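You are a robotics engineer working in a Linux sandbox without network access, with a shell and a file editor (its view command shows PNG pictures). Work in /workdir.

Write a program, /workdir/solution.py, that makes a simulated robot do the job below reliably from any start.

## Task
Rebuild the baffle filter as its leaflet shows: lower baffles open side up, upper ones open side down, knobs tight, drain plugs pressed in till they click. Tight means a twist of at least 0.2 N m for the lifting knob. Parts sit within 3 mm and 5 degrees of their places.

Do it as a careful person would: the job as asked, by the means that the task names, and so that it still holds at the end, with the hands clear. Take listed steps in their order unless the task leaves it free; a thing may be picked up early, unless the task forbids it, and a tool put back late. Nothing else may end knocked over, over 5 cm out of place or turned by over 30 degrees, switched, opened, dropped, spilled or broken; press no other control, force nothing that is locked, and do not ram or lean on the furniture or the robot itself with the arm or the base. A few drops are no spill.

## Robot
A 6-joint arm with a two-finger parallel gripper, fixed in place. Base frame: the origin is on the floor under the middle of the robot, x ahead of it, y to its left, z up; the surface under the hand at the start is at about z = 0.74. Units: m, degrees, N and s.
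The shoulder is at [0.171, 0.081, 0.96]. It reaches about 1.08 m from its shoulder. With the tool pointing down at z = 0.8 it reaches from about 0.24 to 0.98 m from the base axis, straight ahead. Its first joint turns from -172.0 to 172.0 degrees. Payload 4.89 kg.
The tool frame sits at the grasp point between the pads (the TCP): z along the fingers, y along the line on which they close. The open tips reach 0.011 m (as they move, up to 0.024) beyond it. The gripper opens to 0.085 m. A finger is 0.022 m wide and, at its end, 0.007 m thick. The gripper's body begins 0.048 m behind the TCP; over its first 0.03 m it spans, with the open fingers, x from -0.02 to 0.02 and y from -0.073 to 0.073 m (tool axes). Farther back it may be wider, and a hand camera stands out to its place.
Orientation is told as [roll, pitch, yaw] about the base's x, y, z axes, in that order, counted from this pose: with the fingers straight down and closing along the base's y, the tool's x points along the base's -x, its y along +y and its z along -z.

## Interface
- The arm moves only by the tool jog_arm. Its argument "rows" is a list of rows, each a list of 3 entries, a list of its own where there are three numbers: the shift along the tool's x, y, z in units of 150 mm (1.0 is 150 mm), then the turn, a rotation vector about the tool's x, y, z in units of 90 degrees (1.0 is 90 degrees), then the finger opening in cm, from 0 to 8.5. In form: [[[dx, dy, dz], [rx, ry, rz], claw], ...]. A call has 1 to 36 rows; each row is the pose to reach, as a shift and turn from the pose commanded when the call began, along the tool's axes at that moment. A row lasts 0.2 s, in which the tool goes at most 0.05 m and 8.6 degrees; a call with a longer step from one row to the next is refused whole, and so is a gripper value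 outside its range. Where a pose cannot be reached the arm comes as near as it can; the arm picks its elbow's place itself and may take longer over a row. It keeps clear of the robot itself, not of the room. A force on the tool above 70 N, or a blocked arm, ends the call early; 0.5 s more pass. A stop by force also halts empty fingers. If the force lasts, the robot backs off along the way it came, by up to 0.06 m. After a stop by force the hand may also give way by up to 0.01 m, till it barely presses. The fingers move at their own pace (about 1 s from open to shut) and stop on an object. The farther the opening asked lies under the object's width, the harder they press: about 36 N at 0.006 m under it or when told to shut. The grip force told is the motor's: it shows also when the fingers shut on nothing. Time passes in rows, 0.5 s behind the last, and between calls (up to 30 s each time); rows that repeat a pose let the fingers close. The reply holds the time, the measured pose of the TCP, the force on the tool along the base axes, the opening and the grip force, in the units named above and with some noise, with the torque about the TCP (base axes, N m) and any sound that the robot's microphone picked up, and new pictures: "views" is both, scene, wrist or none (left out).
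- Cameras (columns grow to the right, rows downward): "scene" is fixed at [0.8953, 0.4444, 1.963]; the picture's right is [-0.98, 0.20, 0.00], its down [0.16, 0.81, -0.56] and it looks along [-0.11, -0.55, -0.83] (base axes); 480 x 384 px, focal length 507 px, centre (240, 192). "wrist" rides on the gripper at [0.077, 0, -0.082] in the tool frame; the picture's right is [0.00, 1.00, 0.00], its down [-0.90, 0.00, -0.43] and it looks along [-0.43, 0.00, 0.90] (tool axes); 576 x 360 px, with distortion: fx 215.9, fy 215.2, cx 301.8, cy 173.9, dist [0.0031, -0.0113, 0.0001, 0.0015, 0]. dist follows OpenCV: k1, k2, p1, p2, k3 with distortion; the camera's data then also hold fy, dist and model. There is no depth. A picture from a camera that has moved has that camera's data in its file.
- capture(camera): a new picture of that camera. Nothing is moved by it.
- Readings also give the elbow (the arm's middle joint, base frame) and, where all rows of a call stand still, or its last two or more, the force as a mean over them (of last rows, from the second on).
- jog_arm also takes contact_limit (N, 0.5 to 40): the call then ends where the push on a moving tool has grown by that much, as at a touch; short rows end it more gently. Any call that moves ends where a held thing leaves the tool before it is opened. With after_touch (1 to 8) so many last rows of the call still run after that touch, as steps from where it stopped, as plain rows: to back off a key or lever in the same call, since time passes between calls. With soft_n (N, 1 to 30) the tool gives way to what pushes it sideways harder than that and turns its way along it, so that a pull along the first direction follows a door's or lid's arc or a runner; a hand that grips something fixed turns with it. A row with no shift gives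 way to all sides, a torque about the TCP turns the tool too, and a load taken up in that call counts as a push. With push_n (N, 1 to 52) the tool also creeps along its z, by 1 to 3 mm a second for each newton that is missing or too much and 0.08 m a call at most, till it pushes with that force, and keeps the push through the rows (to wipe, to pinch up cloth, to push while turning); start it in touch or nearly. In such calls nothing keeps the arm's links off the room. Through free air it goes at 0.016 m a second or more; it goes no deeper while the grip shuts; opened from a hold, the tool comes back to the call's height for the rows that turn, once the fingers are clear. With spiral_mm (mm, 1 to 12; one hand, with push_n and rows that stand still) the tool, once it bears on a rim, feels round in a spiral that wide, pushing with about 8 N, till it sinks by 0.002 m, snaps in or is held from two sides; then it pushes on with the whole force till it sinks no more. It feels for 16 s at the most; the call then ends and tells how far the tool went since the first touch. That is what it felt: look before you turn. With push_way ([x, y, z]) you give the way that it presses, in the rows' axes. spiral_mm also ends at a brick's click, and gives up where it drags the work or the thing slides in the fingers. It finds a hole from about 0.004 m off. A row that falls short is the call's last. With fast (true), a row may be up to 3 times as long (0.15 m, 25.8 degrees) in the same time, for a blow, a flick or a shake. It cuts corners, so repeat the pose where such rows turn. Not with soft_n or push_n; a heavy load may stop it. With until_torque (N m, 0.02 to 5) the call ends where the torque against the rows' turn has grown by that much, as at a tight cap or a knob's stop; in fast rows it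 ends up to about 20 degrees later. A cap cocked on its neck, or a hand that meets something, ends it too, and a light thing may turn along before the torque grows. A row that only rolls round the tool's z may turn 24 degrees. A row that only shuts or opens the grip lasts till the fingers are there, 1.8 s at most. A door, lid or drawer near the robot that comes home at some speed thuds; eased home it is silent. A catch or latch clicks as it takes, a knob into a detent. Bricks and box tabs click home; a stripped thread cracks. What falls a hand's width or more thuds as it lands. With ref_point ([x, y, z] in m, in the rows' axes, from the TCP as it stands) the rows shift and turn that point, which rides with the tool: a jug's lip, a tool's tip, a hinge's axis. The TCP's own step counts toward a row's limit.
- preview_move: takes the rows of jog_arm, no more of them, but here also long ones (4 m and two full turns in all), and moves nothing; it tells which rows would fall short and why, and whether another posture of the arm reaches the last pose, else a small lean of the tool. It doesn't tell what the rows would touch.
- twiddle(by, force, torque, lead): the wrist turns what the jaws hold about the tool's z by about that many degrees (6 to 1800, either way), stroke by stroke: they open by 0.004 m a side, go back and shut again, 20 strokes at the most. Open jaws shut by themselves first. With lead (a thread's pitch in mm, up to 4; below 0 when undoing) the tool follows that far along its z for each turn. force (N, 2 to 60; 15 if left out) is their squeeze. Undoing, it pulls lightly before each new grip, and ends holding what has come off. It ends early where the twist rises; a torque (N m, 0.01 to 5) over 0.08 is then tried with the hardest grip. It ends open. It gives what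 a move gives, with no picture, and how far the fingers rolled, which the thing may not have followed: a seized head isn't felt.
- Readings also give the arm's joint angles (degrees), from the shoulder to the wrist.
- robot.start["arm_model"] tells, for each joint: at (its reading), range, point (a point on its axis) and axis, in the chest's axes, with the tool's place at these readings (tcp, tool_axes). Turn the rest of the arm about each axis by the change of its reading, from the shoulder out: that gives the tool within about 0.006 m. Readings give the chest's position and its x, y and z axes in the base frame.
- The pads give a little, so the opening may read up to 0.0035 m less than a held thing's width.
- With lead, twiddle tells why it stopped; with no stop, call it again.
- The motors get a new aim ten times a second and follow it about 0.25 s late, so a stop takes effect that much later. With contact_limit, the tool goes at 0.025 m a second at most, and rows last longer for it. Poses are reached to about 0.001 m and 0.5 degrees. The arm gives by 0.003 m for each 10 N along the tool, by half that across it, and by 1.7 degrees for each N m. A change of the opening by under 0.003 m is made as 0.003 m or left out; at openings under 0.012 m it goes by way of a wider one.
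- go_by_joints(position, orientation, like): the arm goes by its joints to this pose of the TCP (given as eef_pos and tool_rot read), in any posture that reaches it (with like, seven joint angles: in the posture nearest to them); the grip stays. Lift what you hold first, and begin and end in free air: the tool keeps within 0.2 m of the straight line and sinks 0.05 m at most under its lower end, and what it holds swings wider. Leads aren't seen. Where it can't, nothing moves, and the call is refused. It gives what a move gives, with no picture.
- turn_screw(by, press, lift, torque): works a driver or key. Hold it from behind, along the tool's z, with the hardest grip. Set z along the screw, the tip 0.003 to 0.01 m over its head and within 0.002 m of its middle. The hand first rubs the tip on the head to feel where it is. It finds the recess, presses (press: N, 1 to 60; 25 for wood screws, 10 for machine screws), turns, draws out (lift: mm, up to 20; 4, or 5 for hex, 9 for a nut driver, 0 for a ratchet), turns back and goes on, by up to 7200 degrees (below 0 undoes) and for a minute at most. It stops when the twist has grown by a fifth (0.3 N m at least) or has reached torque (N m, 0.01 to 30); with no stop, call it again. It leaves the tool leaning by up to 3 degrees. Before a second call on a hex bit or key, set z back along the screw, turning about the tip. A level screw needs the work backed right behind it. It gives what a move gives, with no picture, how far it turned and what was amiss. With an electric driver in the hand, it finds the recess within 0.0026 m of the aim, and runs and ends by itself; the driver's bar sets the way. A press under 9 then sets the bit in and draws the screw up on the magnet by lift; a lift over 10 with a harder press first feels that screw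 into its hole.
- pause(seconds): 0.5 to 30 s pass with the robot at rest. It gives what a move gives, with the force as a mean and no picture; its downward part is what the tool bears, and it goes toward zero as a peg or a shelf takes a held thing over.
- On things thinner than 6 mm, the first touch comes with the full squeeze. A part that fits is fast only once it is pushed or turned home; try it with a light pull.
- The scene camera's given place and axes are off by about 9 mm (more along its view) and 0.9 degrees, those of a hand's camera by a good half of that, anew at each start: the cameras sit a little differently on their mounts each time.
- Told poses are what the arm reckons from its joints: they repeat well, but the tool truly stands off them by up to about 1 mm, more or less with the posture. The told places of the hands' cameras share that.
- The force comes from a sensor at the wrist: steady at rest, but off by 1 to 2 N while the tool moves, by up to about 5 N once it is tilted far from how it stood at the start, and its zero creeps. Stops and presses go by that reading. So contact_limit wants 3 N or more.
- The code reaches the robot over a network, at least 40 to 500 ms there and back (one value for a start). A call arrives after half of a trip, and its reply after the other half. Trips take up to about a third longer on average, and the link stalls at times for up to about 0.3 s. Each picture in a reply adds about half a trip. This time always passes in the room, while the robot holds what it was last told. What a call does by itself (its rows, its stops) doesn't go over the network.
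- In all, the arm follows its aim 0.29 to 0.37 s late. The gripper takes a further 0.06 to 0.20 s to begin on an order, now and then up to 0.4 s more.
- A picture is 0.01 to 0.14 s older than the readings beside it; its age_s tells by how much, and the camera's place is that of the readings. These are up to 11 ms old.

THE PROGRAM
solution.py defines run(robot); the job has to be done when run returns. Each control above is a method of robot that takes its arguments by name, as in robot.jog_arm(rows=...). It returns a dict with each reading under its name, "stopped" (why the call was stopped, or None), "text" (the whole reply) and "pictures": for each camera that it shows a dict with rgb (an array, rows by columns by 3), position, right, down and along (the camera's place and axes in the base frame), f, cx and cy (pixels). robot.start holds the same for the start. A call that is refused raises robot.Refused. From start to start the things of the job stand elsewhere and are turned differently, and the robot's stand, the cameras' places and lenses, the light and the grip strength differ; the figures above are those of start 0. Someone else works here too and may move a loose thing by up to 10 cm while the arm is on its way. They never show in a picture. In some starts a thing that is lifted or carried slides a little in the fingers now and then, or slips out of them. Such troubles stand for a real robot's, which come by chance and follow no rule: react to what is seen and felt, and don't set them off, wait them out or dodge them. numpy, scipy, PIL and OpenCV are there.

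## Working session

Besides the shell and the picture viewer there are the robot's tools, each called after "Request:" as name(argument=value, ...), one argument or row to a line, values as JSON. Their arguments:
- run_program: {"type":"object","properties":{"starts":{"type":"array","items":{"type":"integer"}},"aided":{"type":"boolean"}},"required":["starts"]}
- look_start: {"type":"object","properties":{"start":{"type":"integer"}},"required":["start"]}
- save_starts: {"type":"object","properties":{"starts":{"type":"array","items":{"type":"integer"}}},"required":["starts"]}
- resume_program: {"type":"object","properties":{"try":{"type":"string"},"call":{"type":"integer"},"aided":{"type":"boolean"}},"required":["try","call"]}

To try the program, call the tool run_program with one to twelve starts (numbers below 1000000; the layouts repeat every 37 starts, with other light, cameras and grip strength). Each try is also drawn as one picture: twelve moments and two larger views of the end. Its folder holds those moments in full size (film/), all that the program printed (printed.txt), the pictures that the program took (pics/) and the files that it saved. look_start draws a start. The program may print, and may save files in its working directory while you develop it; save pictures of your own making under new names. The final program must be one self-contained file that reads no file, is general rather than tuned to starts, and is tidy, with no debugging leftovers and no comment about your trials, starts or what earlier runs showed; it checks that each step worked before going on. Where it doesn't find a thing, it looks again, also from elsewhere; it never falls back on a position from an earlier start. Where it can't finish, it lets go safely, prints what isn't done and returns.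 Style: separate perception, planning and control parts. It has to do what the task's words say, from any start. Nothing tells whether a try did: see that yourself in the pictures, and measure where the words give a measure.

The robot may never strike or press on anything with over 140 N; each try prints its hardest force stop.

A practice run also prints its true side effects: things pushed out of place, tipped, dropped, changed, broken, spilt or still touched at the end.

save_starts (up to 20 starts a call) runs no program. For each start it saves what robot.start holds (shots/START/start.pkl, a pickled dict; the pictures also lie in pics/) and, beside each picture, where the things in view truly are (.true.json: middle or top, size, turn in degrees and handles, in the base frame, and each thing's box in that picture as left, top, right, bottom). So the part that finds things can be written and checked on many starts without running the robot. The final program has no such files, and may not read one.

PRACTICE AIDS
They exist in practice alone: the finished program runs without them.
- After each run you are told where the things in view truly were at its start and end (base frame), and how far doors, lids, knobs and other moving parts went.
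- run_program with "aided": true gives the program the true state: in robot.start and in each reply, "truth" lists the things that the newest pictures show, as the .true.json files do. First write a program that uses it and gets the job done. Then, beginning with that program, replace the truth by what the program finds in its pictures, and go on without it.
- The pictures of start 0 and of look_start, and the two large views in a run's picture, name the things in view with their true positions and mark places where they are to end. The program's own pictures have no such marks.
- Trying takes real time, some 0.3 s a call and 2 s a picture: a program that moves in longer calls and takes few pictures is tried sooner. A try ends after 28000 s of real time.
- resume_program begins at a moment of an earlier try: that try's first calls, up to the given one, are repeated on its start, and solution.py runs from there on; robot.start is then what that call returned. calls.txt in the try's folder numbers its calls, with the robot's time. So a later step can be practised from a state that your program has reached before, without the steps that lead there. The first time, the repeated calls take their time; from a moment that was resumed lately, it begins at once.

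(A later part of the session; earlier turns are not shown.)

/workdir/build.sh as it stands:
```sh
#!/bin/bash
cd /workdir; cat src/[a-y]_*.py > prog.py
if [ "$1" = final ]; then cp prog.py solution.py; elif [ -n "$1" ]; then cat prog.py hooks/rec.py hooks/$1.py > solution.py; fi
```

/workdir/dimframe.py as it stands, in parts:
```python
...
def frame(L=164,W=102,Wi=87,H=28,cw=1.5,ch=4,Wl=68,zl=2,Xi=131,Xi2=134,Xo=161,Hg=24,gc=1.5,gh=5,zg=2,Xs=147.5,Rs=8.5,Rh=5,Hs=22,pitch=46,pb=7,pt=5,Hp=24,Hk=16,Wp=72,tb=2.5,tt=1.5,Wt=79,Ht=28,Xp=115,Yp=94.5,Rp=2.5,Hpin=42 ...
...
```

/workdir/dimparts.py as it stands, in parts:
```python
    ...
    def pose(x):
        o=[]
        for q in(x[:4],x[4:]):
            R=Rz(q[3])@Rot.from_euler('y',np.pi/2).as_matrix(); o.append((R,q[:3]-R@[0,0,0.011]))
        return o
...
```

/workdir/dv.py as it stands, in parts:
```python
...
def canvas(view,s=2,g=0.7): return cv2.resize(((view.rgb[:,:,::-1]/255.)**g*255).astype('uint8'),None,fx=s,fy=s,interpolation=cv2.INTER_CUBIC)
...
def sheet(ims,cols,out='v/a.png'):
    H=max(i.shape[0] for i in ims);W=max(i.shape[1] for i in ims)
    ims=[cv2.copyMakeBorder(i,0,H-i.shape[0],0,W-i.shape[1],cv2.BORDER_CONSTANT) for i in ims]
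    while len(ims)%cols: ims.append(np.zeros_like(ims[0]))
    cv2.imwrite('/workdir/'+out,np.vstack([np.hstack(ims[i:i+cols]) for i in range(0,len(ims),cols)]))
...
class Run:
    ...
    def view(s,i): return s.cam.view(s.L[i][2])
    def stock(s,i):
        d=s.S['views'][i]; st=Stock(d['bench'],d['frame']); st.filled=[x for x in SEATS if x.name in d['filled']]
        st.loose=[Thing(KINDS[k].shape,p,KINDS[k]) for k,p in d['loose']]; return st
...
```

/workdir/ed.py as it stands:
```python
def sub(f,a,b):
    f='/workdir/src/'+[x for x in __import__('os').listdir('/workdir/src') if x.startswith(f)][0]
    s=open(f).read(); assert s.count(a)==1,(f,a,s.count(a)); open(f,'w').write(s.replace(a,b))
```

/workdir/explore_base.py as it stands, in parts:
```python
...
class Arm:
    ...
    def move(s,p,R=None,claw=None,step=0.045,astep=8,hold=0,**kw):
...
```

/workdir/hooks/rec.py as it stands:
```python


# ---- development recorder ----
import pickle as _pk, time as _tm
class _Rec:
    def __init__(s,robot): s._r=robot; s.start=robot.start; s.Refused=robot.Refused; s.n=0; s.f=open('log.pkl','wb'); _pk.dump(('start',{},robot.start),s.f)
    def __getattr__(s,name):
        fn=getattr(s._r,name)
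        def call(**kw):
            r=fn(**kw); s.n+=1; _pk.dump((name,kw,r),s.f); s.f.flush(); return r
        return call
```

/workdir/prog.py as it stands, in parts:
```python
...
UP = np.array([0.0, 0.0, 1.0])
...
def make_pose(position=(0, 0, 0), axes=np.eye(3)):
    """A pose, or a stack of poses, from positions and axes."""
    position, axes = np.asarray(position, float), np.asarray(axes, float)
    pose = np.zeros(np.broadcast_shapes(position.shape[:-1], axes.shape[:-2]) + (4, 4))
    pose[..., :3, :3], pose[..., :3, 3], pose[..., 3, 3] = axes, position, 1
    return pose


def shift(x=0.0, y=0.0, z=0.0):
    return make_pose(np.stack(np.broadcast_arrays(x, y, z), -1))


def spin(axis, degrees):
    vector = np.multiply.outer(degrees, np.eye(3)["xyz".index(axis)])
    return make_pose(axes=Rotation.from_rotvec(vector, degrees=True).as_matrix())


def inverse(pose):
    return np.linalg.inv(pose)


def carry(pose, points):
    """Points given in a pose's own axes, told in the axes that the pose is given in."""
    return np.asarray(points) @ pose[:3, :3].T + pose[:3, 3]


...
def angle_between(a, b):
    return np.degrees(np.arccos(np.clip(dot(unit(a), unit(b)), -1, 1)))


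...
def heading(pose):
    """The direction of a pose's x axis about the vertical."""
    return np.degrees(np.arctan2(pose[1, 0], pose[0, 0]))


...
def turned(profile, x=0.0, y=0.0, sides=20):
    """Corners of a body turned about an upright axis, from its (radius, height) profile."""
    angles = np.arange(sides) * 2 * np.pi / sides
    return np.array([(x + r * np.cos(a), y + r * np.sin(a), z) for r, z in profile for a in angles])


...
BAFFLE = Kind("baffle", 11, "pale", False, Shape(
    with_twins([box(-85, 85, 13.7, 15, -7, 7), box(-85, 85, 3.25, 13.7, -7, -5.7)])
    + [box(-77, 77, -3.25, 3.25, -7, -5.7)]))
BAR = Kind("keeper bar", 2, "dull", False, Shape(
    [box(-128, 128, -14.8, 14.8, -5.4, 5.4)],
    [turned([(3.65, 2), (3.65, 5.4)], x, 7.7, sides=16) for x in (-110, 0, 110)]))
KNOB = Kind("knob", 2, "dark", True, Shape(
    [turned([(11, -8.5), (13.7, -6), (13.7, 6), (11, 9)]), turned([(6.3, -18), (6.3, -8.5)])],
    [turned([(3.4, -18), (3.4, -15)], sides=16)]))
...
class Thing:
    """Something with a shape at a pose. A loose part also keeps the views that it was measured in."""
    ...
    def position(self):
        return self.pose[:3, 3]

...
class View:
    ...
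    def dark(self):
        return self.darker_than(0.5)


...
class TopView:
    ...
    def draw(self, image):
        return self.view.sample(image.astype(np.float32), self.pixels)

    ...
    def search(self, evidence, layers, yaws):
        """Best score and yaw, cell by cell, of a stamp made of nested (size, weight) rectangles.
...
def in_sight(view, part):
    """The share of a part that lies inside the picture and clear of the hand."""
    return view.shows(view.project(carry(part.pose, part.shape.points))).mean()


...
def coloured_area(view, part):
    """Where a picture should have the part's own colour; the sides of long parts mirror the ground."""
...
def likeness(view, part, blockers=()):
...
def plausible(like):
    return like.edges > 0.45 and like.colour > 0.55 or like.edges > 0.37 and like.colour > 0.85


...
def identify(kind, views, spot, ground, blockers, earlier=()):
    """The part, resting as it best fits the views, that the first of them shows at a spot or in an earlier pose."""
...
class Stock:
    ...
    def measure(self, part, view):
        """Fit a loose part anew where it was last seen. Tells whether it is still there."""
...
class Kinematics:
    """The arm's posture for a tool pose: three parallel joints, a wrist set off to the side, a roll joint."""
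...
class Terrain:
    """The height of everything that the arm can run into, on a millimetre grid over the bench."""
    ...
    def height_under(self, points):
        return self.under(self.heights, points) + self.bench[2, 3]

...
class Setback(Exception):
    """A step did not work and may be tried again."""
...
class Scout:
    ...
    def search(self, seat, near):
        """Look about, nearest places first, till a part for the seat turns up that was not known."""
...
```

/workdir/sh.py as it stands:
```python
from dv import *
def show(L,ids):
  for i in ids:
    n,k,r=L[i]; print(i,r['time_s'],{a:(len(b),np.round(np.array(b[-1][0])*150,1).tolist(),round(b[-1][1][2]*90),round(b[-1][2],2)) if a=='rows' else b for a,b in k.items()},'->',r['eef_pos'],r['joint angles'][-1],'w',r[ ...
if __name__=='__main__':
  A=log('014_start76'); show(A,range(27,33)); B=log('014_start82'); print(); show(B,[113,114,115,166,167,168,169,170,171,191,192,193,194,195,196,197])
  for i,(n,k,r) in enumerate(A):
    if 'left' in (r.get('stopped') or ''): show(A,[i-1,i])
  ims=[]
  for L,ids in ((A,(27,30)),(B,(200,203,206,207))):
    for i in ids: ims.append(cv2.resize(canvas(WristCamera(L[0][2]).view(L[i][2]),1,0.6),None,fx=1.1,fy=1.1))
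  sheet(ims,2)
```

View /workdir/v/a.png

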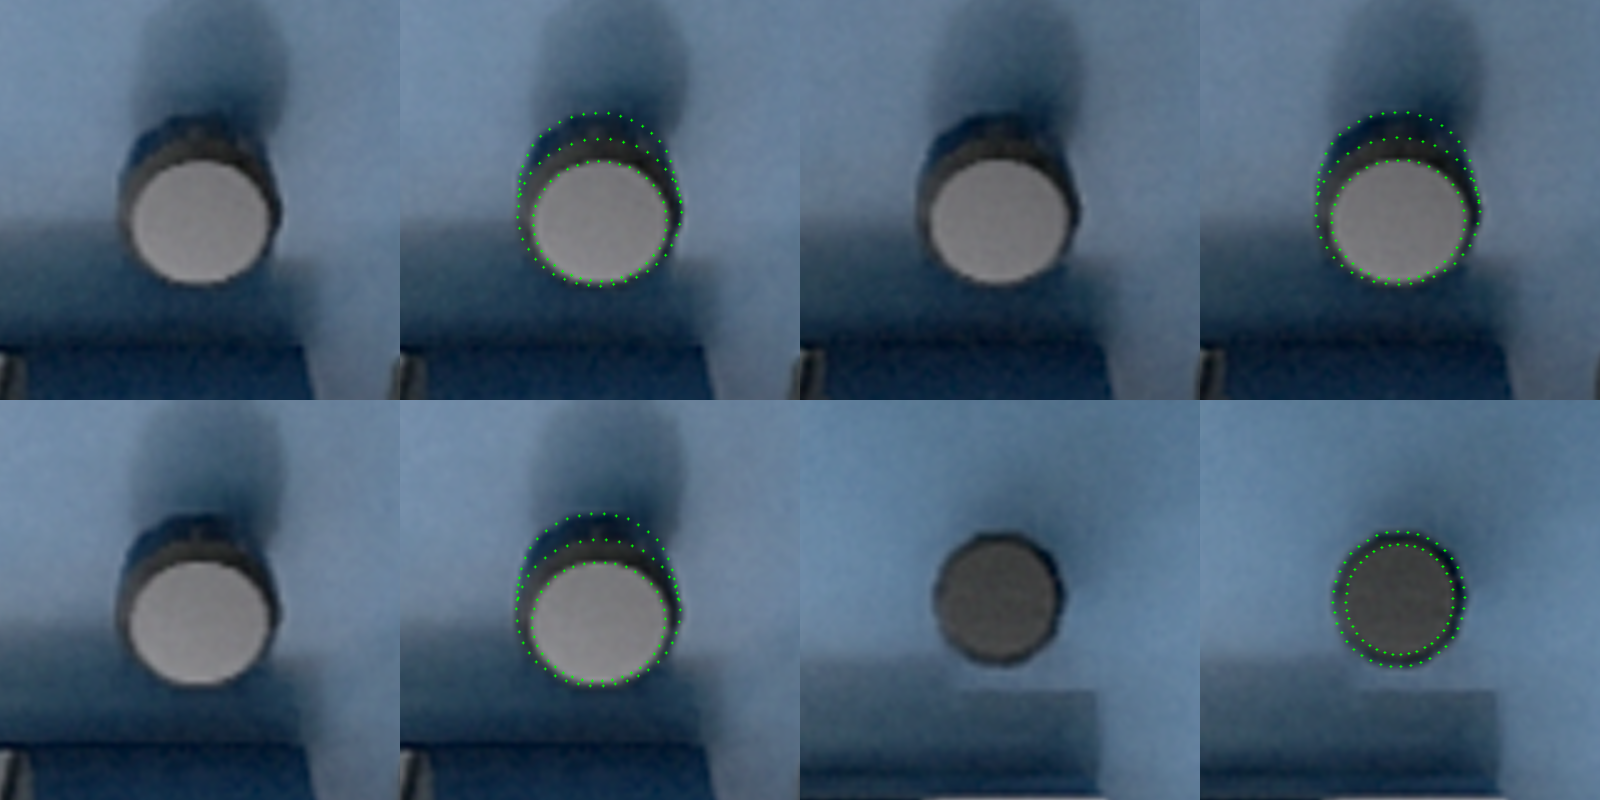

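```bash
cd /workdir; export OMP_NUM_THREADS=1 OPENBLAS_NUM_THREADS=1; cat > e.py <<'E'
from ed import sub
sub('d_','''        if plausible(like):
            part.pose, part.views = fit.pose, fit.views
        return plausible(like)
''','''        there = plausible(like) or part.kind in MAY_GLARE and like.edges > 0.62
        if there:
            part.pose, part.views = fit.pose, fit.views
        return there
''')
sub('d_',"coloured = like.colour > 0.5 or kind in (BAR, KNOB)    # these may glare","coloured = like.colour > 0.5 or kind in MAY_GLARE")
sub('a_','''    [turned([(7.9, -6.1), (7.9, 6.1)]), turned([(2.9, -15.2), (4.2, -13), (4.2, -6.1)])]))
''','''    [turned([(7.9, -6.1), (7.9, 6.1)]), turned([(2.9, -15.2), (4.2, -13), (4.2, -6.1)])]))
MAY_GLARE = (BAR, KNOB)    # these look pale where they mirror a lamp
''')
sub('t_','''self.stock.stray):
                raise Setback(f"the {part.kind.name} is not as it was seen")
''','''self.stock.stray):
                self.failures.append(move.grasp.tool)
                raise Setback(f"the {part.kind.name} is not as it was seen")
''')
E
python3 e.py; ./build.sh
python3 - <<'E'
import glob,re,collections,numpy as np
S=collections.defaultdict(list)
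for f in sorted(glob.glob('/workdir/runs/02[0-8]_*/trace.txt')):
    kind=None
    for l in open(f):
        m=re.search(r'approach (\w+ \w+|\w+) ',l)
        if m and 'RAISED' not in l: kind=re.sub(r' \d','',m.group(1))
        m=re.search(r'measure_held .* s([\d.]+)',l)
        if m: S[kind].append((float(m.group(1)),f.split('/')[-2]))
for k,v in S.items(): v.sort(); print(k,len(v),np.percentile([a for a,_ in v],(2,10,50)).round(2),v[:7])
E
cat > t20.py <<'E'
# edge support of an absent knob / bar, measured at places where it no longer lies
from dv import *
for name in ('028_start246',):
    R=Run(name); out=defaultdict(list); rng=np.random.default_rng(0)
    for i in sorted(R.S['views'])[::2]:
        v=R.view(i); st=R.stock(i)
        for kind in (KNOB,BAR):
            c=carry(v.hand.pose,(0,0,.065))+np.r_[rng.uniform(-.06,.06,2),0]
            if any(np.linalg.norm((p.position-c)[:2])<.03 for p in st.loose if p.kind is kind): continue
            h=Terrain(st.bench,[]).height_under(c[None])[0]
            p=Thing(kind.shape,shift(c[0],c[1],h-kind.shape.points[:,2].min())@spin('z',heading(st.frame.pose)),kind)
            if in_sight(v,p)<.6: continue
            top=0 if kind.round else .0054
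            f=identify(kind,[v],make_pose(p.position+UP*top)@spin('z',heading(p.pose)),Terrain(st.bench,st.assembly),st.assembly,[p.pose]); l=likeness(v,f,st.assembly)
            out[kind.name].append((round(l.edges,2),round(l.colour,2),i))
    for k,o in out.items(): print(k,len(o),[tuple(map(float,x)) for x in sorted(o)[::-1][:8]])
E
python3 t20.py
```

```text
lower baffle 269 [0.52 0.58 0.63] [(0.44, '028_start256'), (0.48, '020_start133'), (0.5, '028_start244'), (0.51, '028_start248'), (0.52, '022_start161'), (0.52, '022_start173'), (0.52, '028_start233')]
upper baffle 221 [0.66 0.72 0.81] [(0.59, '020_start145'), (0.64, '028_start223'), (0.65, '028_start223'), (0.66, '021_start134'), (0.66, '021_start134'), (0.66, '028_start223'), (0.66, '028_start223')]
keeper bar 88 [0.55 0.58 0.63] [(0.53, '022_start161'), (0.54, '025_start158'), (0.55, '028_start236'), (0.56, '025_start158'), (0.56, '025_start181'), (0.56, '028_start230'), (0.56, '028_start252')]
knob 113 [0.44 0.48 0.71] [(0.4, '022_start180'), (0.43, '028_start233'), (0.44, '020_start119'), (0.45, '022_start180'), (0.46, '020_start119'), (0.46, '020_start133'), (0.47, '021_start139')]
drain plug 167 [0.37 0.48 0.61] [(0.35, '020_start133'), (0.35, '022_start167'), (0.36, '027_start166'), (0.37, '028_start233'), (0.38, '028_start236'), (0.39, '028_start233'), (0.4, '025_start166')]
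knob 38 [(0.67, 0.13, 199.0), (0.63, 0.31, 100.0), (0.63, 0.13, 202.0), (0.57, 0.07, 109.0), (0.57, 0.05, 68.0), (0.54, 0.29, 196.0), (0.53, 0.41, 178.0), (0.51, 0.34, 193.0)]
keeper bar 38 [(0.93, 0.94, 7.0), (0.6, 0.56, 84.0), (0.56, 0.71, 138.0), (0.5, 0.98, 117.0), (0.44, 0.21, 178.0), (0.43, 0.94, 176.0), (0.43, 0.91, 121.0), (0.41, 0.63, 15.0)]
```

```bash
cd /workdir; export OMP_NUM_THREADS=1 OPENBLAS_NUM_THREADS=1; cat > e.py <<'E'
from ed import sub
sub('d_',"there = plausible(like) or part.kind in MAY_GLARE and like.edges > 0.62","there = plausible(like) or like.edges > 0.55 and glares(view, fit)")
sub('d_','''def resting_prior(''','''def glares(view, part):
    """Whether a part that should look dark may be mirroring a lamp: it is grey all over, if not dark."""
    inside = coloured_area(view, part) & (view.clear > 0)
    return part.kind in MAY_GLARE and np.maximum(view.grey, view.dull)[inside].mean() > 0.7


def resting_prior(''')
E
python3 e.py; ./build.sh; python3 - <<'E'
from dv import *
R=Run('028_start246')
for i in (191,194,206):
    v=R.view(i); st=R.stock(i); k=Thing(KNOB.shape,shift(.6125,-.607,.768),KNOB); st.loose=[k]
    inside = coloured_area(v, k) & (v.clear > 0)
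    print(st.measure(k,v),k.position,np.maximum(v.grey, v.dull)[inside].mean())
E
./build.sh dbg
```

```text
True [ 0.6127 -0.6069  0.7683] 0.9022050950645776
True [ 0.613  -0.6068  0.7682] 0.8882997455854542
True [ 0.6128 -0.6067  0.7682] 0.9025459471887955
```

Request:
run_program(
  starts=[283,229,238,245,250,251,222,224,226,227],
)

```text
start 283: the program ran to its end; ended at 697 s after 240 calls; force stops 0; side effects: none; picture: runs/029_start283/film.png
truly, at the start (base frame, m): baffle middle [0.786, -0.071, 0.757], turned -62.0 degrees; baffle middle [0.806, -0.177, 0.757], turned -45.0 degrees; baffle middle [0.886, -0.185, 0.757], turned 146.0 degrees; baffle middle [0.891, -0.262, 0.757], turned -45.0 degrees; baffle middle [0.933, -0.304, 0.757], turned -45.0 degrees; baffle middle [1.058, -0.326, 0.755], turned -88.0 degrees; baffle middle [0.339, -0.559, 0.757], turned 135.0 degrees; baffle middle [0.382, -0.601, 0.757], turned 135.0 degrees; baffle middle [0.424, -0.643, 0.757], turned 135.0 degrees; baffle middle [0.467, -0.686, 0.757], turned 135.0 degrees; baffle middle [0.509, -0.728, 0.757], turned 135.0 degrees; keeper bar middle [0.727, -0.494, 0.755], turned 50.0 degrees; keeper bar middle [0.761, -0.556, 0.755], turned 45.0 degrees; lifting knob middle [0.612, -0.607, 0.763], turned -29.0 degrees; lifting knob middle [0.549, -0.832, 0.753], turned 69.0 degrees
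truly, at the end (base frame, m): baffle middle [0.53, -0.488, 0.763], turned -135.0 degrees; baffle middle [0.563, -0.456, 0.763], turned 45.0 degrees; baffle middle [0.596, -0.423, 0.763], turned 45.0 degrees; baffle middle [0.627, -0.39, 0.763], turned -135.0 degrees; baffle middle [0.659, -0.358, 0.763], turned -135.0 degrees; baffle middle [0.692, -0.326, 0.763], turned -135.0 degrees; baffle middle [0.546, -0.472, 0.771], turned -135.0 degrees; baffle middle [0.579, -0.439, 0.771], turned -135.0 degrees; baffle middle [0.611, -0.407, 0.771], turned -135.0 degrees; baffle middle [0.643, -0.374, 0.771], turned -135.0 degrees; baffle middle [0.677, -0.342, 0.771], turned -135.0 degrees; keeper bar middle [0.55, -0.346, 0.783], turned -135.0 degrees; keeper bar middle [0.672, -0.467, 0.783], turned 45.0 degrees; lifting knob middle [0.545, -0.34, 0.802], turned -40.0 degrees; lifting knob middle [0.678, -0.473, 0.802], turned 69.0 degrees; drain plug middle [0.507, -0.511, 0.774], turned -77.0 degrees
The filter is rebuilt.

start 229: the program ran to its end; ended at 662 s after 229 calls; force stops 0; side effects: none; picture: runs/029_start229/film.png
truly, at the start (base frame, m): baffle middle [0.44, 0.396, 0.755], turned -46.0 degrees; baffle middle [0.545, 0.395, 0.757], turned 0.0 degrees; baffle middle [0.605, 0.395, 0.757], turned 0.0 degrees; baffle middle [0.665, 0.395, 0.757], turned 0.0 degrees; baffle middle [0.725, 0.395, 0.757], turned 0.0 degrees; baffle middle [0.799, 0.474, 0.757], turned -16.0 degrees; baffle middle [0.485, -0.205, 0.757], turned 180.0 degrees; baffle middle [0.545, -0.205, 0.757], turned 180.0 degrees; baffle middle [0.605, -0.205, 0.757], turned 180.0 degrees; baffle middle [0.665, -0.205, 0.757], turned 180.0 degrees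; baffle middle [0.725, -0.205, 0.757], turned 180.0 degrees; keeper bar middle [0.719, 0.095, 0.755], turned -90.0 degrees; keeper bar middle [0.787, 0.199, 0.755], turned -89.0 degrees; lifting knob middle [0.747, -0.076, 0.763], turned -143.0 degrees; lifting knob middle [0.8, -0.195, 0.763], turned 158.0 degrees; drain plug middle [0.827, -0.15, 0.748], turned 71.0 degrees
truly, at the end (base frame, m): baffle middle [0.57, -0.02, 0.763], turned -90.0 degrees; baffle middle [0.57, 0.026, 0.763], turned -89.0 degrees; baffle middle [0.569, 0.072, 0.763], turned -89.0 degrees; baffle middle [0.569, 0.118, 0.763], turned -90.0 degrees; baffle middle [0.569, 0.164, 0.763], turned -89.0 degrees; baffle middle [0.568, 0.21, 0.763], turned -90.0 degrees; baffle middle [0.569, 0.003, 0.771], turned -90.0 degrees; baffle middle [0.57, 0.049, 0.771], turned -89.0 degrees; baffle middle [0.569, 0.095, 0.771], turned -90.0 degrees; baffle middle [0.568, 0.141, 0.771], turned -89.0 degrees; baffle middle [0.569, 0.187, 0.771], turned -90.0 degrees; keeper bar middle [0.483, 0.095, 0.783], turned -90.0 degrees; keeper bar middle [0.655, 0.096, 0.783], turned 90.0 degrees; lifting knob middle [0.474, 0.094, 0.802], turned 161.0 degrees; lifting knob middle [0.662, 0.096, 0.802], turned 147.0 degrees; drain plug middle [0.569, -0.052, 0.774], turned 60.0 degrees
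The filter is rebuilt.

start 238: the program ran to its end; ended at 798 s after 267 calls; force stops 0; side effects: none; picture: runs/029_start238/film.png
truly, at the start (base frame, m): baffle middle [0.667, -0.172, 0.756], turned -2.0 degrees; baffle middle [0.771, -0.212, 0.757], turned -45.0 degrees; baffle middle [0.813, -0.255, 0.757], turned -45.0 degrees; baffle middle [0.856, -0.297, 0.757], turned -45.0 degrees; baffle middle [0.898, -0.34, 0.757], turned -45.0 degrees; baffle middle [0.94, -0.382, 0.757], turned -45.0 degrees; baffle middle [0.304, -0.594, 0.757], turned 135.0 degrees; baffle middle [0.346, -0.636, 0.757], turned 135.0 degrees; baffle middle [0.389, -0.679, 0.757], turned 135.0 degrees; baffle middle [0.431, -0.721, 0.757], turned 135.0 degrees; baffle middle [0.474, -0.764, 0.757], turned 135.0 degrees; keeper bar middle [0.681, -0.547, 0.755], turned -135.0 degrees; keeper bar middle [0.726, -0.591, 0.755], turned 45.0 degrees; lifting knob middle [0.586, -0.735, 0.763], turned -44.0 degrees; lifting knob middle [0.565, -0.813, 0.753], turned 35.0 degrees; drain plug middle [0.463, -0.602, 0.758], turned -135.0 degrees
truly, at the end (base frame, m): baffle middle [0.494, -0.523, 0.763], turned 45.0 degrees; baffle middle [0.528, -0.49, 0.763], turned -135.0 degrees; baffle middle [0.56, -0.458, 0.763], turned -135.0 degrees; baffle middle [0.592, -0.425, 0.763], turned -135.0 degrees; baffle middle [0.625, -0.393, 0.763], turned -135.0 degrees; baffle middle [0.657, -0.36, 0.763], turned -135.0 degrees; baffle middle [0.511, -0.506, 0.771], turned -135.0 degrees; baffle middle [0.544, -0.474, 0.771], turned -135.0 degrees; baffle middle [0.576, -0.442, 0.771], turned -135.0 degrees; baffle middle [0.608, -0.409, 0.771], turned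 -135.0 degrees; baffle middle [0.641, -0.377, 0.771], turned -135.0 degrees; keeper bar middle [0.515, -0.38, 0.783], turned -135.0 degrees; keeper bar middle [0.637, -0.502, 0.783], turned 45.0 degrees; lifting knob middle [0.509, -0.375, 0.802], turned -64.0 degrees; lifting knob middle [0.642, -0.508, 0.802], turned 1.0 degrees; drain plug middle [0.68, -0.337, 0.774], turned -167.0 degrees
lower baffle 1: the jaws missed the baffle
lower baffle 1: the jaws missed the baffle
lower baffle 1: the baffle is not as it was seen
The filter is rebuilt.

start 245: the program ran to its end; ended at 897 s after 278 calls; force stops 0; side effects: none; picture: runs/029_start245/film.png
truly, at the start (base frame, m): baffle middle [0.52, 0.598, 0.757], turned -159.0 degrees; baffle middle [0.595, 0.545, 0.757], turned 0.0 degrees; baffle middle [0.655, 0.545, 0.757], turned 0.0 degrees; baffle middle [0.715, 0.545, 0.757], turned 0.0 degrees; baffle middle [0.775, 0.545, 0.757], turned 0.0 degrees; baffle middle [0.835, 0.545, 0.757], turned 0.0 degrees; baffle middle [0.535, -0.055, 0.757], turned 180.0 degrees; baffle middle [0.595, -0.055, 0.757], turned 180.0 degrees; baffle middle [0.655, -0.055, 0.757], turned 180.0 degrees; baffle middle [0.715, -0.055, 0.757], turned 180.0 degrees; baffle middle [0.775, -0.055, 0.757], turned 180.0 degrees; keeper bar middle [0.769, 0.245, 0.755], turned -90.0 degrees; keeper bar middle [0.831, 0.245, 0.755], turned 90.0 degrees; lifting knob middle [0.802, 0.061, 0.763], turned -10.0 degrees; lifting knob middle [0.717, -0.176, 0.763], turned -160.0 degrees; drain plug middle [0.877, -0.065, 0.748], turned 85.0 degrees
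truly, at the end (base frame, m): baffle middle [0.619, 0.13, 0.763], turned -90.0 degrees; baffle middle [0.62, 0.176, 0.763], turned -90.0 degrees; baffle middle [0.62, 0.222, 0.763], turned -90.0 degrees; baffle middle [0.619, 0.268, 0.763], turned -90.0 degrees; baffle middle [0.62, 0.314, 0.763], turned -90.0 degrees; baffle middle [0.619, 0.36, 0.763], turned -90.0 degrees; baffle middle [0.619, 0.153, 0.771], turned -90.0 degrees; baffle middle [0.62, 0.199, 0.771], turned -90.0 degrees; baffle middle [0.619, 0.244, 0.771], turned -90.0 degrees; baffle middle [0.62, 0.291, 0.771], turned -90.0 degrees; baffle middle [0.619, 0.337, 0.771], turned -90.0 degrees; keeper bar middle [0.533, 0.245, 0.783], turned -90.0 degrees; keeper bar middle [0.705, 0.245, 0.783], turned 90.0 degrees; lifting knob middle [0.525, 0.245, 0.802], turned -23.0 degrees; lifting knob middle [0.713, 0.245, 0.802], turned -156.0 degrees; drain plug middle [0.619, 0.097, 0.774], turned 164.0 degrees
upper baffle 3: stopped in row 7: the held thing left the tool; the commanded pose is now the measured one
upper baffle 3: stopped in row 5: the held thing left the tool; the commanded pose is now the measured one
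upper baffle 3: the baffle is not as it was seen
upper baffle 3: the baffle is not as it was seen
upper baffle 3: the jaws missed the baffle
upper baffle 3: the baffle is not as it was seen
upper baffle 3: the jaws missed the baffle
The filter is rebuilt.

start 250: the program ran to its end; ended at 721 s after 276 calls; force stops 0; side effects: none; picture: runs/029_start250/film.png
truly, at the start (base frame, m): baffle middle [0.733, -0.048, 0.757], turned -78.0 degrees; baffle middle [0.735, -0.177, 0.757], turned -45.0 degrees; baffle middle [0.778, -0.219, 0.757], turned -45.0 degrees; baffle middle [0.82, -0.262, 0.757], turned -45.0 degrees; baffle middle [0.863, -0.304, 0.757], turned -45.0 degrees; baffle middle [0.905, -0.346, 0.757], turned -45.0 degrees; baffle middle [0.269, -0.559, 0.757], turned 135.0 degrees; baffle middle [0.311, -0.601, 0.757], turned 135.0 degrees; baffle middle [0.354, -0.643, 0.757], turned 135.0 degrees; baffle middle [0.396, -0.686, 0.757], turned 135.0 degrees; baffle middle [0.438, -0.728, 0.757], turned 135.0 degrees; keeper bar middle [0.646, -0.512, 0.755], turned -135.0 degrees; keeper bar middle [0.69, -0.556, 0.755], turned 45.0 degrees; lifting knob middle [0.55, -0.683, 0.763], turned -165.0 degrees; lifting knob middle [0.211, -0.76, 0.753], turned -124.0 degrees; drain plug middle [0.501, -0.858, 0.748], turned 152.0 degrees
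truly, at the end (base frame, m): baffle middle [0.46, -0.488, 0.763], turned -135.0 degrees; baffle middle [0.492, -0.455, 0.763], turned -135.0 degrees; baffle middle [0.525, -0.423, 0.763], turned 45.0 degrees; baffle middle [0.557, -0.39, 0.763], turned -135.0 degrees; baffle middle [0.59, -0.358, 0.763], turned -135.0 degrees; baffle middle [0.623, -0.326, 0.763], turned -135.0 degrees; baffle middle [0.476, -0.471, 0.771], turned -135.0 degrees; baffle middle [0.509, -0.438, 0.771], turned -135.0 degrees; baffle middle [0.54, -0.406, 0.771], turned -135.0 degrees; baffle middle [0.573, -0.374, 0.771], turned -135.0 degrees; baffle middle [0.606, -0.341, 0.771], turned -135.0 degrees; keeper bar middle [0.48, -0.345, 0.783], turned -135.0 degrees; keeper bar middle [0.602, -0.468, 0.783], turned 45.0 degrees; lifting knob middle [0.474, -0.339, 0.802], turned 178.0 degrees; lifting knob middle [0.607, -0.473, 0.802], turned -73.0 degrees; drain plug middle [0.436, -0.51, 0.774], turned 138.0 degrees
lower baffle 5: the jaws missed the baffle
lower baffle 5: the baffle is not as it was seen
drain plug 2: the drain plug cannot be seated as it is held
The filter is rebuilt.

start 251: the program ran to its end; ended at 703 s after 247 calls; force stops 0; side effects: none; picture: runs/029_start251/film.png
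truly, at the start (base frame, m): baffle middle [0.762, -0.004, 0.754], turned -55.0 degrees; baffle middle [0.815, -0.08, 0.757], turned -43.0 degrees; baffle middle [0.848, -0.149, 0.757], turned -45.0 degrees; baffle middle [0.891, -0.191, 0.757], turned -45.0 degrees; baffle middle [0.933, -0.234, 0.757], turned -45.0 degrees; baffle middle [1.056, -0.252, 0.756], turned 169.0 degrees; baffle middle [0.339, -0.488, 0.757], turned 135.0 degrees; baffle middle [0.382, -0.53, 0.757], turned 135.0 degrees; baffle middle [0.424, -0.573, 0.757], turned 135.0 degrees; baffle middle [0.467, -0.615, 0.757], turned 135.0 degrees; baffle middle [0.509, -0.658, 0.757], turned 135.0 degrees; keeper bar middle [0.685, -0.469, 0.755], turned 40.0 degrees; keeper bar middle [0.761, -0.485, 0.755], turned 45.0 degrees; lifting knob middle [0.603, -0.646, 0.763], turned -135.0 degrees; lifting knob middle [0.541, -0.736, 0.764], turned -166.0 degrees; drain plug middle [0.495, -0.848, 0.748], turned 103.0 degrees
truly, at the end (base frame, m): baffle middle [0.53, -0.416, 0.763], turned 45.0 degrees; baffle middle [0.562, -0.384, 0.763], turned -135.0 degrees; baffle middle [0.595, -0.352, 0.763], turned -135.0 degrees; baffle middle [0.628, -0.319, 0.763], turned -135.0 degrees; baffle middle [0.66, -0.287, 0.763], turned -135.0 degrees; baffle middle [0.692, -0.254, 0.763], turned -135.0 degrees; baffle middle [0.546, -0.4, 0.771], turned -135.0 degrees; baffle middle [0.578, -0.368, 0.771], turned -135.0 degrees; baffle middle [0.611, -0.335, 0.771], turned -135.0 degrees; baffle middle [0.643, -0.303, 0.771], turned -135.0 degrees; baffle middle [0.676, -0.27, 0.771], turned -135.0 degrees; keeper bar middle [0.55, -0.274, 0.783], turned -135.0 degrees; keeper bar middle [0.672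, -0.397, 0.783], turned 45.0 degrees; lifting knob middle [0.544, -0.269, 0.802], turned -155.0 degrees; lifting knob middle [0.677, -0.402, 0.802], turned -160.0 degrees; drain plug middle [0.507, -0.44, 0.774], turned 75.0 degrees
The filter is rebuilt.

start 222: the program ran to its end; ended at 643 s after 232 calls; force stops 0; side effects: none; picture: runs/029_start222/film.png
truly, at the start (base frame, m): baffle middle [0.875, -0.009, 0.757], turned 143.0 degrees; baffle middle [0.851, -0.121, 0.757], turned 130.0 degrees; baffle middle [0.923, -0.139, 0.757], turned 128.0 degrees; baffle middle [0.962, -0.191, 0.757], turned -45.0 degrees; baffle middle [1.004, -0.233, 0.757], turned -45.0 degrees; baffle middle [1.095, -0.264, 0.757], turned -24.0 degrees; baffle middle [0.41, -0.488, 0.757], turned 135.0 degrees; baffle middle [0.453, -0.53, 0.757], turned 135.0 degrees; baffle middle [0.495, -0.573, 0.757], turned 135.0 degrees; baffle middle [0.537, -0.615, 0.757], turned 135.0 degrees; baffle middle [0.58, -0.658, 0.757], turned 135.0 degrees; keeper bar middle [0.788, -0.441, 0.755], turned -135.0 degrees; keeper bar middle [0.832, -0.485, 0.755], turned 45.0 degrees; lifting knob middle [0.674, -0.646, 0.763], turned -135.0 degrees; lifting knob middle [0.637, -0.682, 0.763], turned -135.0 degrees; drain plug middle [0.434, -0.713, 0.758], turned 143.0 degrees
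truly, at the end (base frame, m): baffle middle [0.633, -0.384, 0.763], turned 45.0 degrees; baffle middle [0.601, -0.417, 0.763], turned 45.0 degrees; baffle middle [0.666, -0.352, 0.763], turned 45.0 degrees; baffle middle [0.698, -0.319, 0.763], turned -135.0 degrees; baffle middle [0.73, -0.287, 0.763], turned -135.0 degrees; baffle middle [0.763, -0.254, 0.763], turned 45.0 degrees; baffle middle [0.617, -0.401, 0.771], turned -135.0 degrees; baffle middle [0.65, -0.368, 0.771], turned -135.0 degrees; baffle middle [0.682, -0.335, 0.771], turned -135.0 degrees; baffle middle [0.715, -0.303, 0.771], turned -135.0 degrees; baffle middle [0.747, -0.27, 0.771], turned -135.0 degrees; keeper bar middle [0.621, -0.274, 0.783], turned -135.0 degrees; keeper bar middle [0.743, -0.396, 0.783], turned 45.0 degrees; lifting knob middle [0.615, -0.269, 0.802], turned -145.0 degrees; lifting knob middle [0.748, -0.402, 0.802], turned -148.0 degrees; drain plug middle [0.786, -0.231, 0.774], turned -140.0 degrees
lower baffle 6: the baffle is not seen in its seat
drain plug 1: the drain plug cannot be seated as it is held
drain plug 2: the drain plug is not as it was seen
The filter is rebuilt.

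start 224: the program ran to its end; ended at 743 s after 244 calls; force stops 0; side effects: none; picture: runs/029_start224/film.png
truly, at the start (base frame, m): baffle middle [0.764, -0.135, 0.757], turned -45.0 degrees; baffle middle [0.806, -0.177, 0.757], turned -45.0 degrees; baffle middle [0.848, -0.219, 0.757], turned -45.0 degrees; baffle middle [0.891, -0.262, 0.757], turned -45.0 degrees; baffle middle [0.933, -0.304, 0.757], turned -45.0 degrees; baffle middle [1.048, -0.339, 0.754], turned 124.0 degrees; baffle middle [0.339, -0.559, 0.757], turned 135.0 degrees; baffle middle [0.382, -0.601, 0.757], turned 135.0 degrees; baffle middle [0.424, -0.644, 0.757], turned 135.0 degrees; baffle middle [0.467, -0.686, 0.757], turned 135.0 degrees; baffle middle [0.509, -0.728, 0.757], turned 135.0 degrees; keeper bar middle [0.717, -0.512, 0.755], turned -135.0 degrees; keeper bar middle [0.761, -0.556, 0.755], turned 45.0 degrees; lifting knob middle [0.628, -0.694, 0.763], turned -23.0 degrees; lifting knob middle [0.501, -0.799, 0.763], turned -11.0 degrees; drain plug middle [0.321, -0.693, 0.758], turned 132.0 degrees
truly, at the end (base frame, m): baffle middle [0.53, -0.488, 0.763], turned -135.0 degrees; baffle middle [0.563, -0.455, 0.763], turned 45.0 degrees; baffle middle [0.596, -0.423, 0.763], turned -135.0 degrees; baffle middle [0.628, -0.39, 0.763], turned -135.0 degrees; baffle middle [0.66, -0.357, 0.763], turned -135.0 degrees; baffle middle [0.693, -0.325, 0.763], turned 45.0 degrees; baffle middle [0.547, -0.472, 0.771], turned -135.0 degrees; baffle middle [0.579, -0.439, 0.771], turned -135.0 degrees; baffle middle [0.611, -0.407, 0.771], turned -135.0 degrees; baffle middle [0.644, -0.374, 0.771], turned -135.0 degrees; baffle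 middle [0.677, -0.341, 0.771], turned -135.0 degrees; keeper bar middle [0.551, -0.346, 0.783], turned -135.0 degrees; keeper bar middle [0.672, -0.467, 0.783], turned 45.0 degrees; lifting knob middle [0.545, -0.34, 0.802], turned -35.0 degrees; lifting knob middle [0.677, -0.473, 0.802], turned -5.0 degrees; drain plug middle [0.715, -0.302, 0.774], turned 91.0 degrees
The filter is rebuilt.

start 226: the program ran to its end; ended at 502 s after 149 calls; force stops 0; side effects: none; picture: runs/029_start226/film.png
truly, at the start (base frame, m): baffle middle [0.764, -0.064, 0.757], turned -45.0 degrees; baffle middle [0.806, -0.106, 0.757], turned -45.0 degrees; baffle middle [0.911, -0.093, 0.757], turned 137.0 degrees; baffle middle [0.904, -0.18, 0.757], turned -48.0 degrees; baffle middle [0.933, -0.233, 0.757], turned -45.0 degrees; baffle middle [1.091, -0.193, 0.757], turned -19.0 degrees; baffle middle [0.339, -0.488, 0.757], turned 135.0 degrees; baffle middle [0.382, -0.53, 0.757], turned 135.0 degrees; baffle middle [0.424, -0.573, 0.757], turned 135.0 degrees; baffle middle [0.467, -0.615, 0.757], turned 135.0 degrees; baffle middle [0.509, -0.658, 0.757], turned 135.0 degrees; keeper bar middle [0.717, -0.441, 0.755], turned -135.0 degrees; keeper bar middle [0.761, -0.485, 0.755], turned 45.0 degrees; lifting knob middle [0.603, -0.646, 0.763], turned -135.0 degrees; lifting knob middle [0.349, -0.674, 0.763], turned -171.0 degrees; drain plug middle [0.465, -0.811, 0.758], turned 110.0 degrees
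truly, at the end (base frame, m): baffle middle [0.53, -0.417, 0.763], turned 45.0 degrees; baffle middle [0.563, -0.385, 0.763], turned -135.0 degrees; baffle middle [0.595, -0.352, 0.763], turned 45.0 degrees; baffle middle [0.627, -0.319, 0.763], turned -135.0 degrees; baffle middle [0.66, -0.287, 0.763], turned -135.0 degrees; baffle middle [1.111, -0.2, 0.752], turned -20.0 degrees; baffle middle [0.339, -0.488, 0.757], turned 135.0 degrees; baffle middle [0.382, -0.53, 0.757], turned 135.0 degrees; baffle middle [0.424, -0.573, 0.757], turned 135.0 degrees; baffle middle [0.467, -0.615, 0.757], turned 135.0 degrees; baffle middle [0.509, -0.658, 0.757], turned 135.0 degrees; keeper bar middle [0.717, -0.441, 0.755], turned -135.0 degrees; keeper bar middle [0.761, -0.485, 0.755], turned 45.0 degrees; lifting knob middle [0.603, -0.646, 0.763], turned -135.0 degrees; lifting knob middle [0.349, -0.674, 0.763], turned -171.0 degrees; drain plug middle [0.465, -0.811, 0.758], turned 110.0 degrees
lower baffle 6: the jaws missed the baffle
lower baffle 6: the jaws missed the baffle
lower baffle 6: the jaws missed the baffle
lower baffle 6: the baffle is not as it was seen
lower baffle 6: no baffle is found that the hand can take
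lower baffle 6: no baffle is found that the hand can take
lower baffle 6: no baffle is found that the hand can take
lower baffle 6: the baffle cannot be taken
lower baffle 6: no baffle is found that the hand can take
lower baffle 6: no baffle is found that the hand can take
Stopped: no baffle is found that the hand can take.
Not done: lower baffle 6, upper baffle 1, upper baffle 2, upper baffle 3, upper baffle 4, upper baffle 5, keeper bar 1, keeper bar 2, knob 1, knob 2, drain plug 1, drain plug 2.

start 227: the program ran to its end; ended at 782 s after 287 calls; force stops 0; side effects: none; picture: runs/029_start227/film.png
truly, at the start (base frame, m): baffle middle [0.535, 0.445, 0.757], turned 0.0 degrees; baffle middle [0.595, 0.445, 0.757], turned 0.0 degrees; baffle middle [0.658, 0.512, 0.757], turned -9.0 degrees; baffle middle [0.715, 0.445, 0.757], turned 0.0 degrees; baffle middle [0.775, 0.445, 0.757], turned 0.0 degrees; baffle middle [0.852, 0.51, 0.757], turned -178.0 degrees; baffle middle [0.535, -0.155, 0.757], turned -180.0 degrees; baffle middle [0.595, -0.155, 0.757], turned -180.0 degrees; baffle middle [0.655, -0.155, 0.757], turned -180.0 degrees; baffle middle [0.715, -0.155, 0.757], turned -180.0 degrees; baffle middle [0.775, -0.155, 0.757], turned -180.0 degrees; keeper bar middle [0.769, 0.145, 0.755], turned -90.0 degrees; keeper bar middle [0.831, 0.145, 0.755], turned 90.0 degrees; lifting knob middle [0.811, -0.043, 0.763], turned 4.0 degrees; lifting knob middle [0.754, -0.306, 0.753], turned -164.0 degrees; drain plug middle [0.84, -0.293, 0.758], turned 132.0 degrees
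truly, at the end (base frame, m): baffle middle [0.619, 0.03, 0.763], turned -90.0 degrees; baffle middle [0.62, 0.076, 0.763], turned 90.0 degrees; baffle middle [0.62, 0.122, 0.763], turned -90.0 degrees; baffle middle [0.619, 0.167, 0.763], turned -90.0 degrees; baffle middle [0.619, 0.215, 0.763], turned -90.0 degrees; baffle middle [0.619, 0.26, 0.763], turned 90.0 degrees; baffle middle [0.619, 0.053, 0.771], turned -90.0 degrees; baffle middle [0.619, 0.098, 0.771], turned -90.0 degrees; baffle middle [0.619, 0.145, 0.771], turned -90.0 degrees; baffle middle [0.619, 0.191, 0.771], turned -90.0 degrees; baffle middle [0.619, 0.237, 0.771], turned -90.0 degrees; keeper bar middle [0.533, 0.145, 0.783], turned -90.0 degrees; keeper bar middle [0.705, 0.145, 0.783], turned 90.0 degrees; lifting knob middle [0.525, 0.145, 0.802], turned -11.0 degrees; lifting knob middle [0.713, 0.145, 0.802], turned -165.0 degrees; drain plug middle [0.619, -0.002, 0.774], turned 149.0 degrees
upper baffle 2: the fingers met something beside the baffle
upper baffle 2: the baffle is not as it was seen
upper baffle 3: stopped in row 5: the held thing left the tool; the commanded pose is now the measured one
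upper baffle 3: stopped in row 7: the held thing left the tool; the commanded pose is now the measured one
upper baffle 3: stopped in row 6: the held thing left the tool; the commanded pose is now the measured one
drain plug 1: the jaws missed the drain plug
The filter is rebuilt.
```

```bash
cd /workdir; export OMP_NUM_THREADS=1 OPENBLAS_NUM_THREADS=1; head -1 runs/029_start226/trace.txt | cut -c1-420; sed -n '/lower baffle 6/,$p' runs/029_start226/trace.txt | sed -e 's/baffle\[[0-9]*, -[4-9][0-9]*, 757\]\/180//g' | cut -c1-150 | head -40; python3 replay.py 029_start226 | tail -1
```

```text
8/25 survey keeper[716, -442, 755]/0 keeper[760, -486, 755]/0 baffle[911, -94, 757]/0 baffle[806, -107, 757]/0 baffle[902, -179, 757]/0 baffle[933, -235, 757]/0 baffle[764, -65, 757]/0 baffle[508, -658, 757]/180 baffle[380, -530, 757]/180 baffle[466, -616, 757]/180 baffle[338, -488, 757]/180 baffle[423, -573, 757]/180 knob[602, -646, 768]/0 knob[349, -674, 768]/5 drain [467, -810, 758]/93 drain [408, -715, 759]/78 fr
48/147 approach lower baffle 6 baffle[1082, -216, 758]/1 lean 33>0 w1+16 cost 10.9
50/155 feel False left -0.2,0.5,-0.2 F -0.5,0.4,0.7
53/160 pick RAISED Setback the jaws missed the baffle
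57/173 approach lower baffle 6 baffle[1097, -194, 755]/3 lean 37>0 w1+16 cost 10.7
59/181 feel False left -0.7,0.8,-0.1 F -0.5,0.2,0.2
62/186 pick RAISED Setback the jaws missed the baffle
64/189 approach lower baffle 6 baffle[1099, -197, 752]/3 lean 39>12 w1+16 cost 11.6
66/196 feel False left 0.2,-0.6,0.1 F -0.8,0.1,1.3
69/200 pick RAISED Setback the jaws missed the baffle
71/203 approach RAISED Setback the baffle is not as it was seen
73/210 search keeper[716, -442, 755]/0 keeper[760, -486, 755]/0      knob[602, -646, 768]/0 knob[349, -674, 768]/5 drain [467, -810, 758]/93 drain [40
87/260 search keeper[716, -442, 755]/0 keeper[760, -486, 755]/0      knob[603, -646, 767]/0 knob[349, -674, 768]/5 drain [468, -810, 757]/90 drain [40
102/321 search keeper[716, -442, 755]/0 keeper[760, -486, 755]/0      knob[602, -646, 768]/0 knob[349, -674, 768]/5 drain [468, -810, 757]/90 drain [4
118/382 jog the arm fell short
118/382 search keeper[716, -442, 755]/0 keeper[760, -486, 755]/0      knob[602, -646, 768]/0 knob[349, -674, 768]/5 drain [468, -810, 757]/90 drain [4
120/392 approach RAISED Setback the baffle cannot be taken
134/446 search keeper[716, -442, 755]/0 keeper[760, -486, 755]/0      knob[602, -646, 768]/0 knob[349, -674, 768]/5 drain [468, -810, 757]/90 drain [4
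148/500 jog the arm fell short
148/500 search keeper[716, -442, 755]/0 keeper[760, -486, 755]/0      knob[602, -646, 768]/0 knob[349, -674, 768]/5 drain [468, -810, 757]/90 drain [4
149/502 end
029_start226 149 150 86
```

```bash
cd /workdir; export OMP_NUM_THREADS=1 OPENBLAS_NUM_THREADS=1; cat > t17.py <<'E'
from sh import *
R=Run('029_start226'); print(R.L[0][2]['chest position'], Kinematics(R.L[0][2]).shoulder)
ids=[i for i in sorted(R.S['views']) if 44<i<75]; print(ids)
show(R.L,[51,52,60,61,67,68])
ims=[]
for i in ids[:]:
    st=R.stock(i); v=R.view(i); b=[p for p in st.loose if p.kind is BAFFLE and p.position[0]>1]
    print(i,[(p.position,round(heading(p.pose)),round(angle_between(p.pose[:3,2],UP),1),carry(inverse(st.bench),p.position)) for p in b])
for i in (48,57,64,71):
    v=R.view(i); j=min(k for k in R.S['views'] if k>i); st=R.stock(j); im=canvas(v,1.4,0.7)
    for p in st.loose:
        if p.kind is BAFFLE and p.position[0]>1: draw(im,v,p.shape,p.pose)
    ims.append(im)
sheet(ims,2)
E
python3 t17.py | cut -c1-230
```

```text
[-0.0001, 0.0, 0.9601] [0.0599 0.     0.9601]
[47, 48, 55, 56, 57, 64, 71, 73]
51 156.4 {'rows': (1, [0.0, 0.0, 0.0], 0, 0.0)} -> [1.0613, -0.1983, 0.7811] 90.1 w 0.0 33.1 F [-0.4, 0.5, 0.4] T [-0.07, -0.02, 0.01] None 
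52 157.9 {'rows': (1, [0.0, 0.0, 0.0], 0, 1.25)} -> [1.0613, -0.1983, 0.7812] 90.1 w 0.0128 0.1 F [-0.3, 0.0, 0.3] T [-0.02, -0.01, 0.04] None 
60 182.8 {'rows': (1, [-0.0, -0.0, 0.0], 0, 0.0)} -> [1.08, -0.1633, 0.7759] 91.7 w 0.0 33.0 F [-0.3, 0.3, 0.3] T [-0.06, 0.0, 0.03] None 
61 184.1 {'rows': (1, [-0.0, 0.0, -0.0], 0, 1.25)} -> [1.08, -0.1632, 0.7759] 91.7 w 0.0128 0.0 F [-0.4, 0.0, 0.5] T [-0.03, 0.0, 0.06] None 
67 197.1 {'rows': (1, [0.0, 0.0, 0.0], 0, 0.0)} -> [1.0804, -0.1674, 0.772] 89.4 w 0.0 32.6 F [-0.6, 0.1, 0.9] T [-0.04, 0.0, 0.04] None 
68 198.6 {'rows': (1, [0.0, 0.0, 0.0], 0, 1.25)} -> [1.0804, -0.1674, 0.772] 89.4 w 0.0128 0.1 F [-0.7, 0.2, 1.1] T [-0.05, 0.0, 0.03] None 
47 [(array([ 1.0785, -0.2275,  0.7571]), 70, np.float64(0.1), array([0.1891, 0.4083, 0.0072]))]
48 [(array([ 1.0785, -0.2275,  0.7571]), 70, np.float64(0.1), array([0.1891, 0.4083, 0.0072]))]
55 [(array([ 1.0823, -0.2156,  0.7577]), 71, np.float64(0.9), array([0.1834, 0.4193, 0.0077])), (array([ 1.1937, -0.2204,  0.8018]), 43, np.float64(179.7), array([0.2655, 0.4948, 0.0519]))]
56 [(array([ 1.0906, -0.2074,  0.7566]), 71, np.float64(2.9), array([0.1835, 0.431 , 0.0067])), (array([ 1.1811, -0.2286,  0.8021]), 46, np.float64(178.9), array([0.2624, 0.48  , 0.0521]))]
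57 [(array([ 1.0988, -0.2042,  0.7562]), 71, np.float64(1.3), array([0.187 , 0.4391, 0.0063])), (array([ 1.1811, -0.2286,  0.8021]), 46, np.float64(178.9), array([0.2624, 0.48  , 0.0521]))]
64 [(array([ 1.0968, -0.1943,  0.7549]), 72, np.float64(3.4), array([0.1785, 0.4447, 0.005 ])), (array([ 1.1811, -0.2286,  0.8021]), 46, np.float64(178.9), array([0.2624, 0.48  , 0.0521]))]
71 [(array([ 1.0989, -0.1973,  0.7518]), 71, np.float64(2.7), array([0.1822, 0.4441, 0.0019])), (array([ 1.1811, -0.2286,  0.8021]), 46, np.float64(178.9), array([0.2624, 0.48  , 0.0521]))]
73 [(array([ 1.1811, -0.2286,  0.8021]), 46, np.float64(178.9), array([0.2624, 0.48  , 0.0521]))]
```

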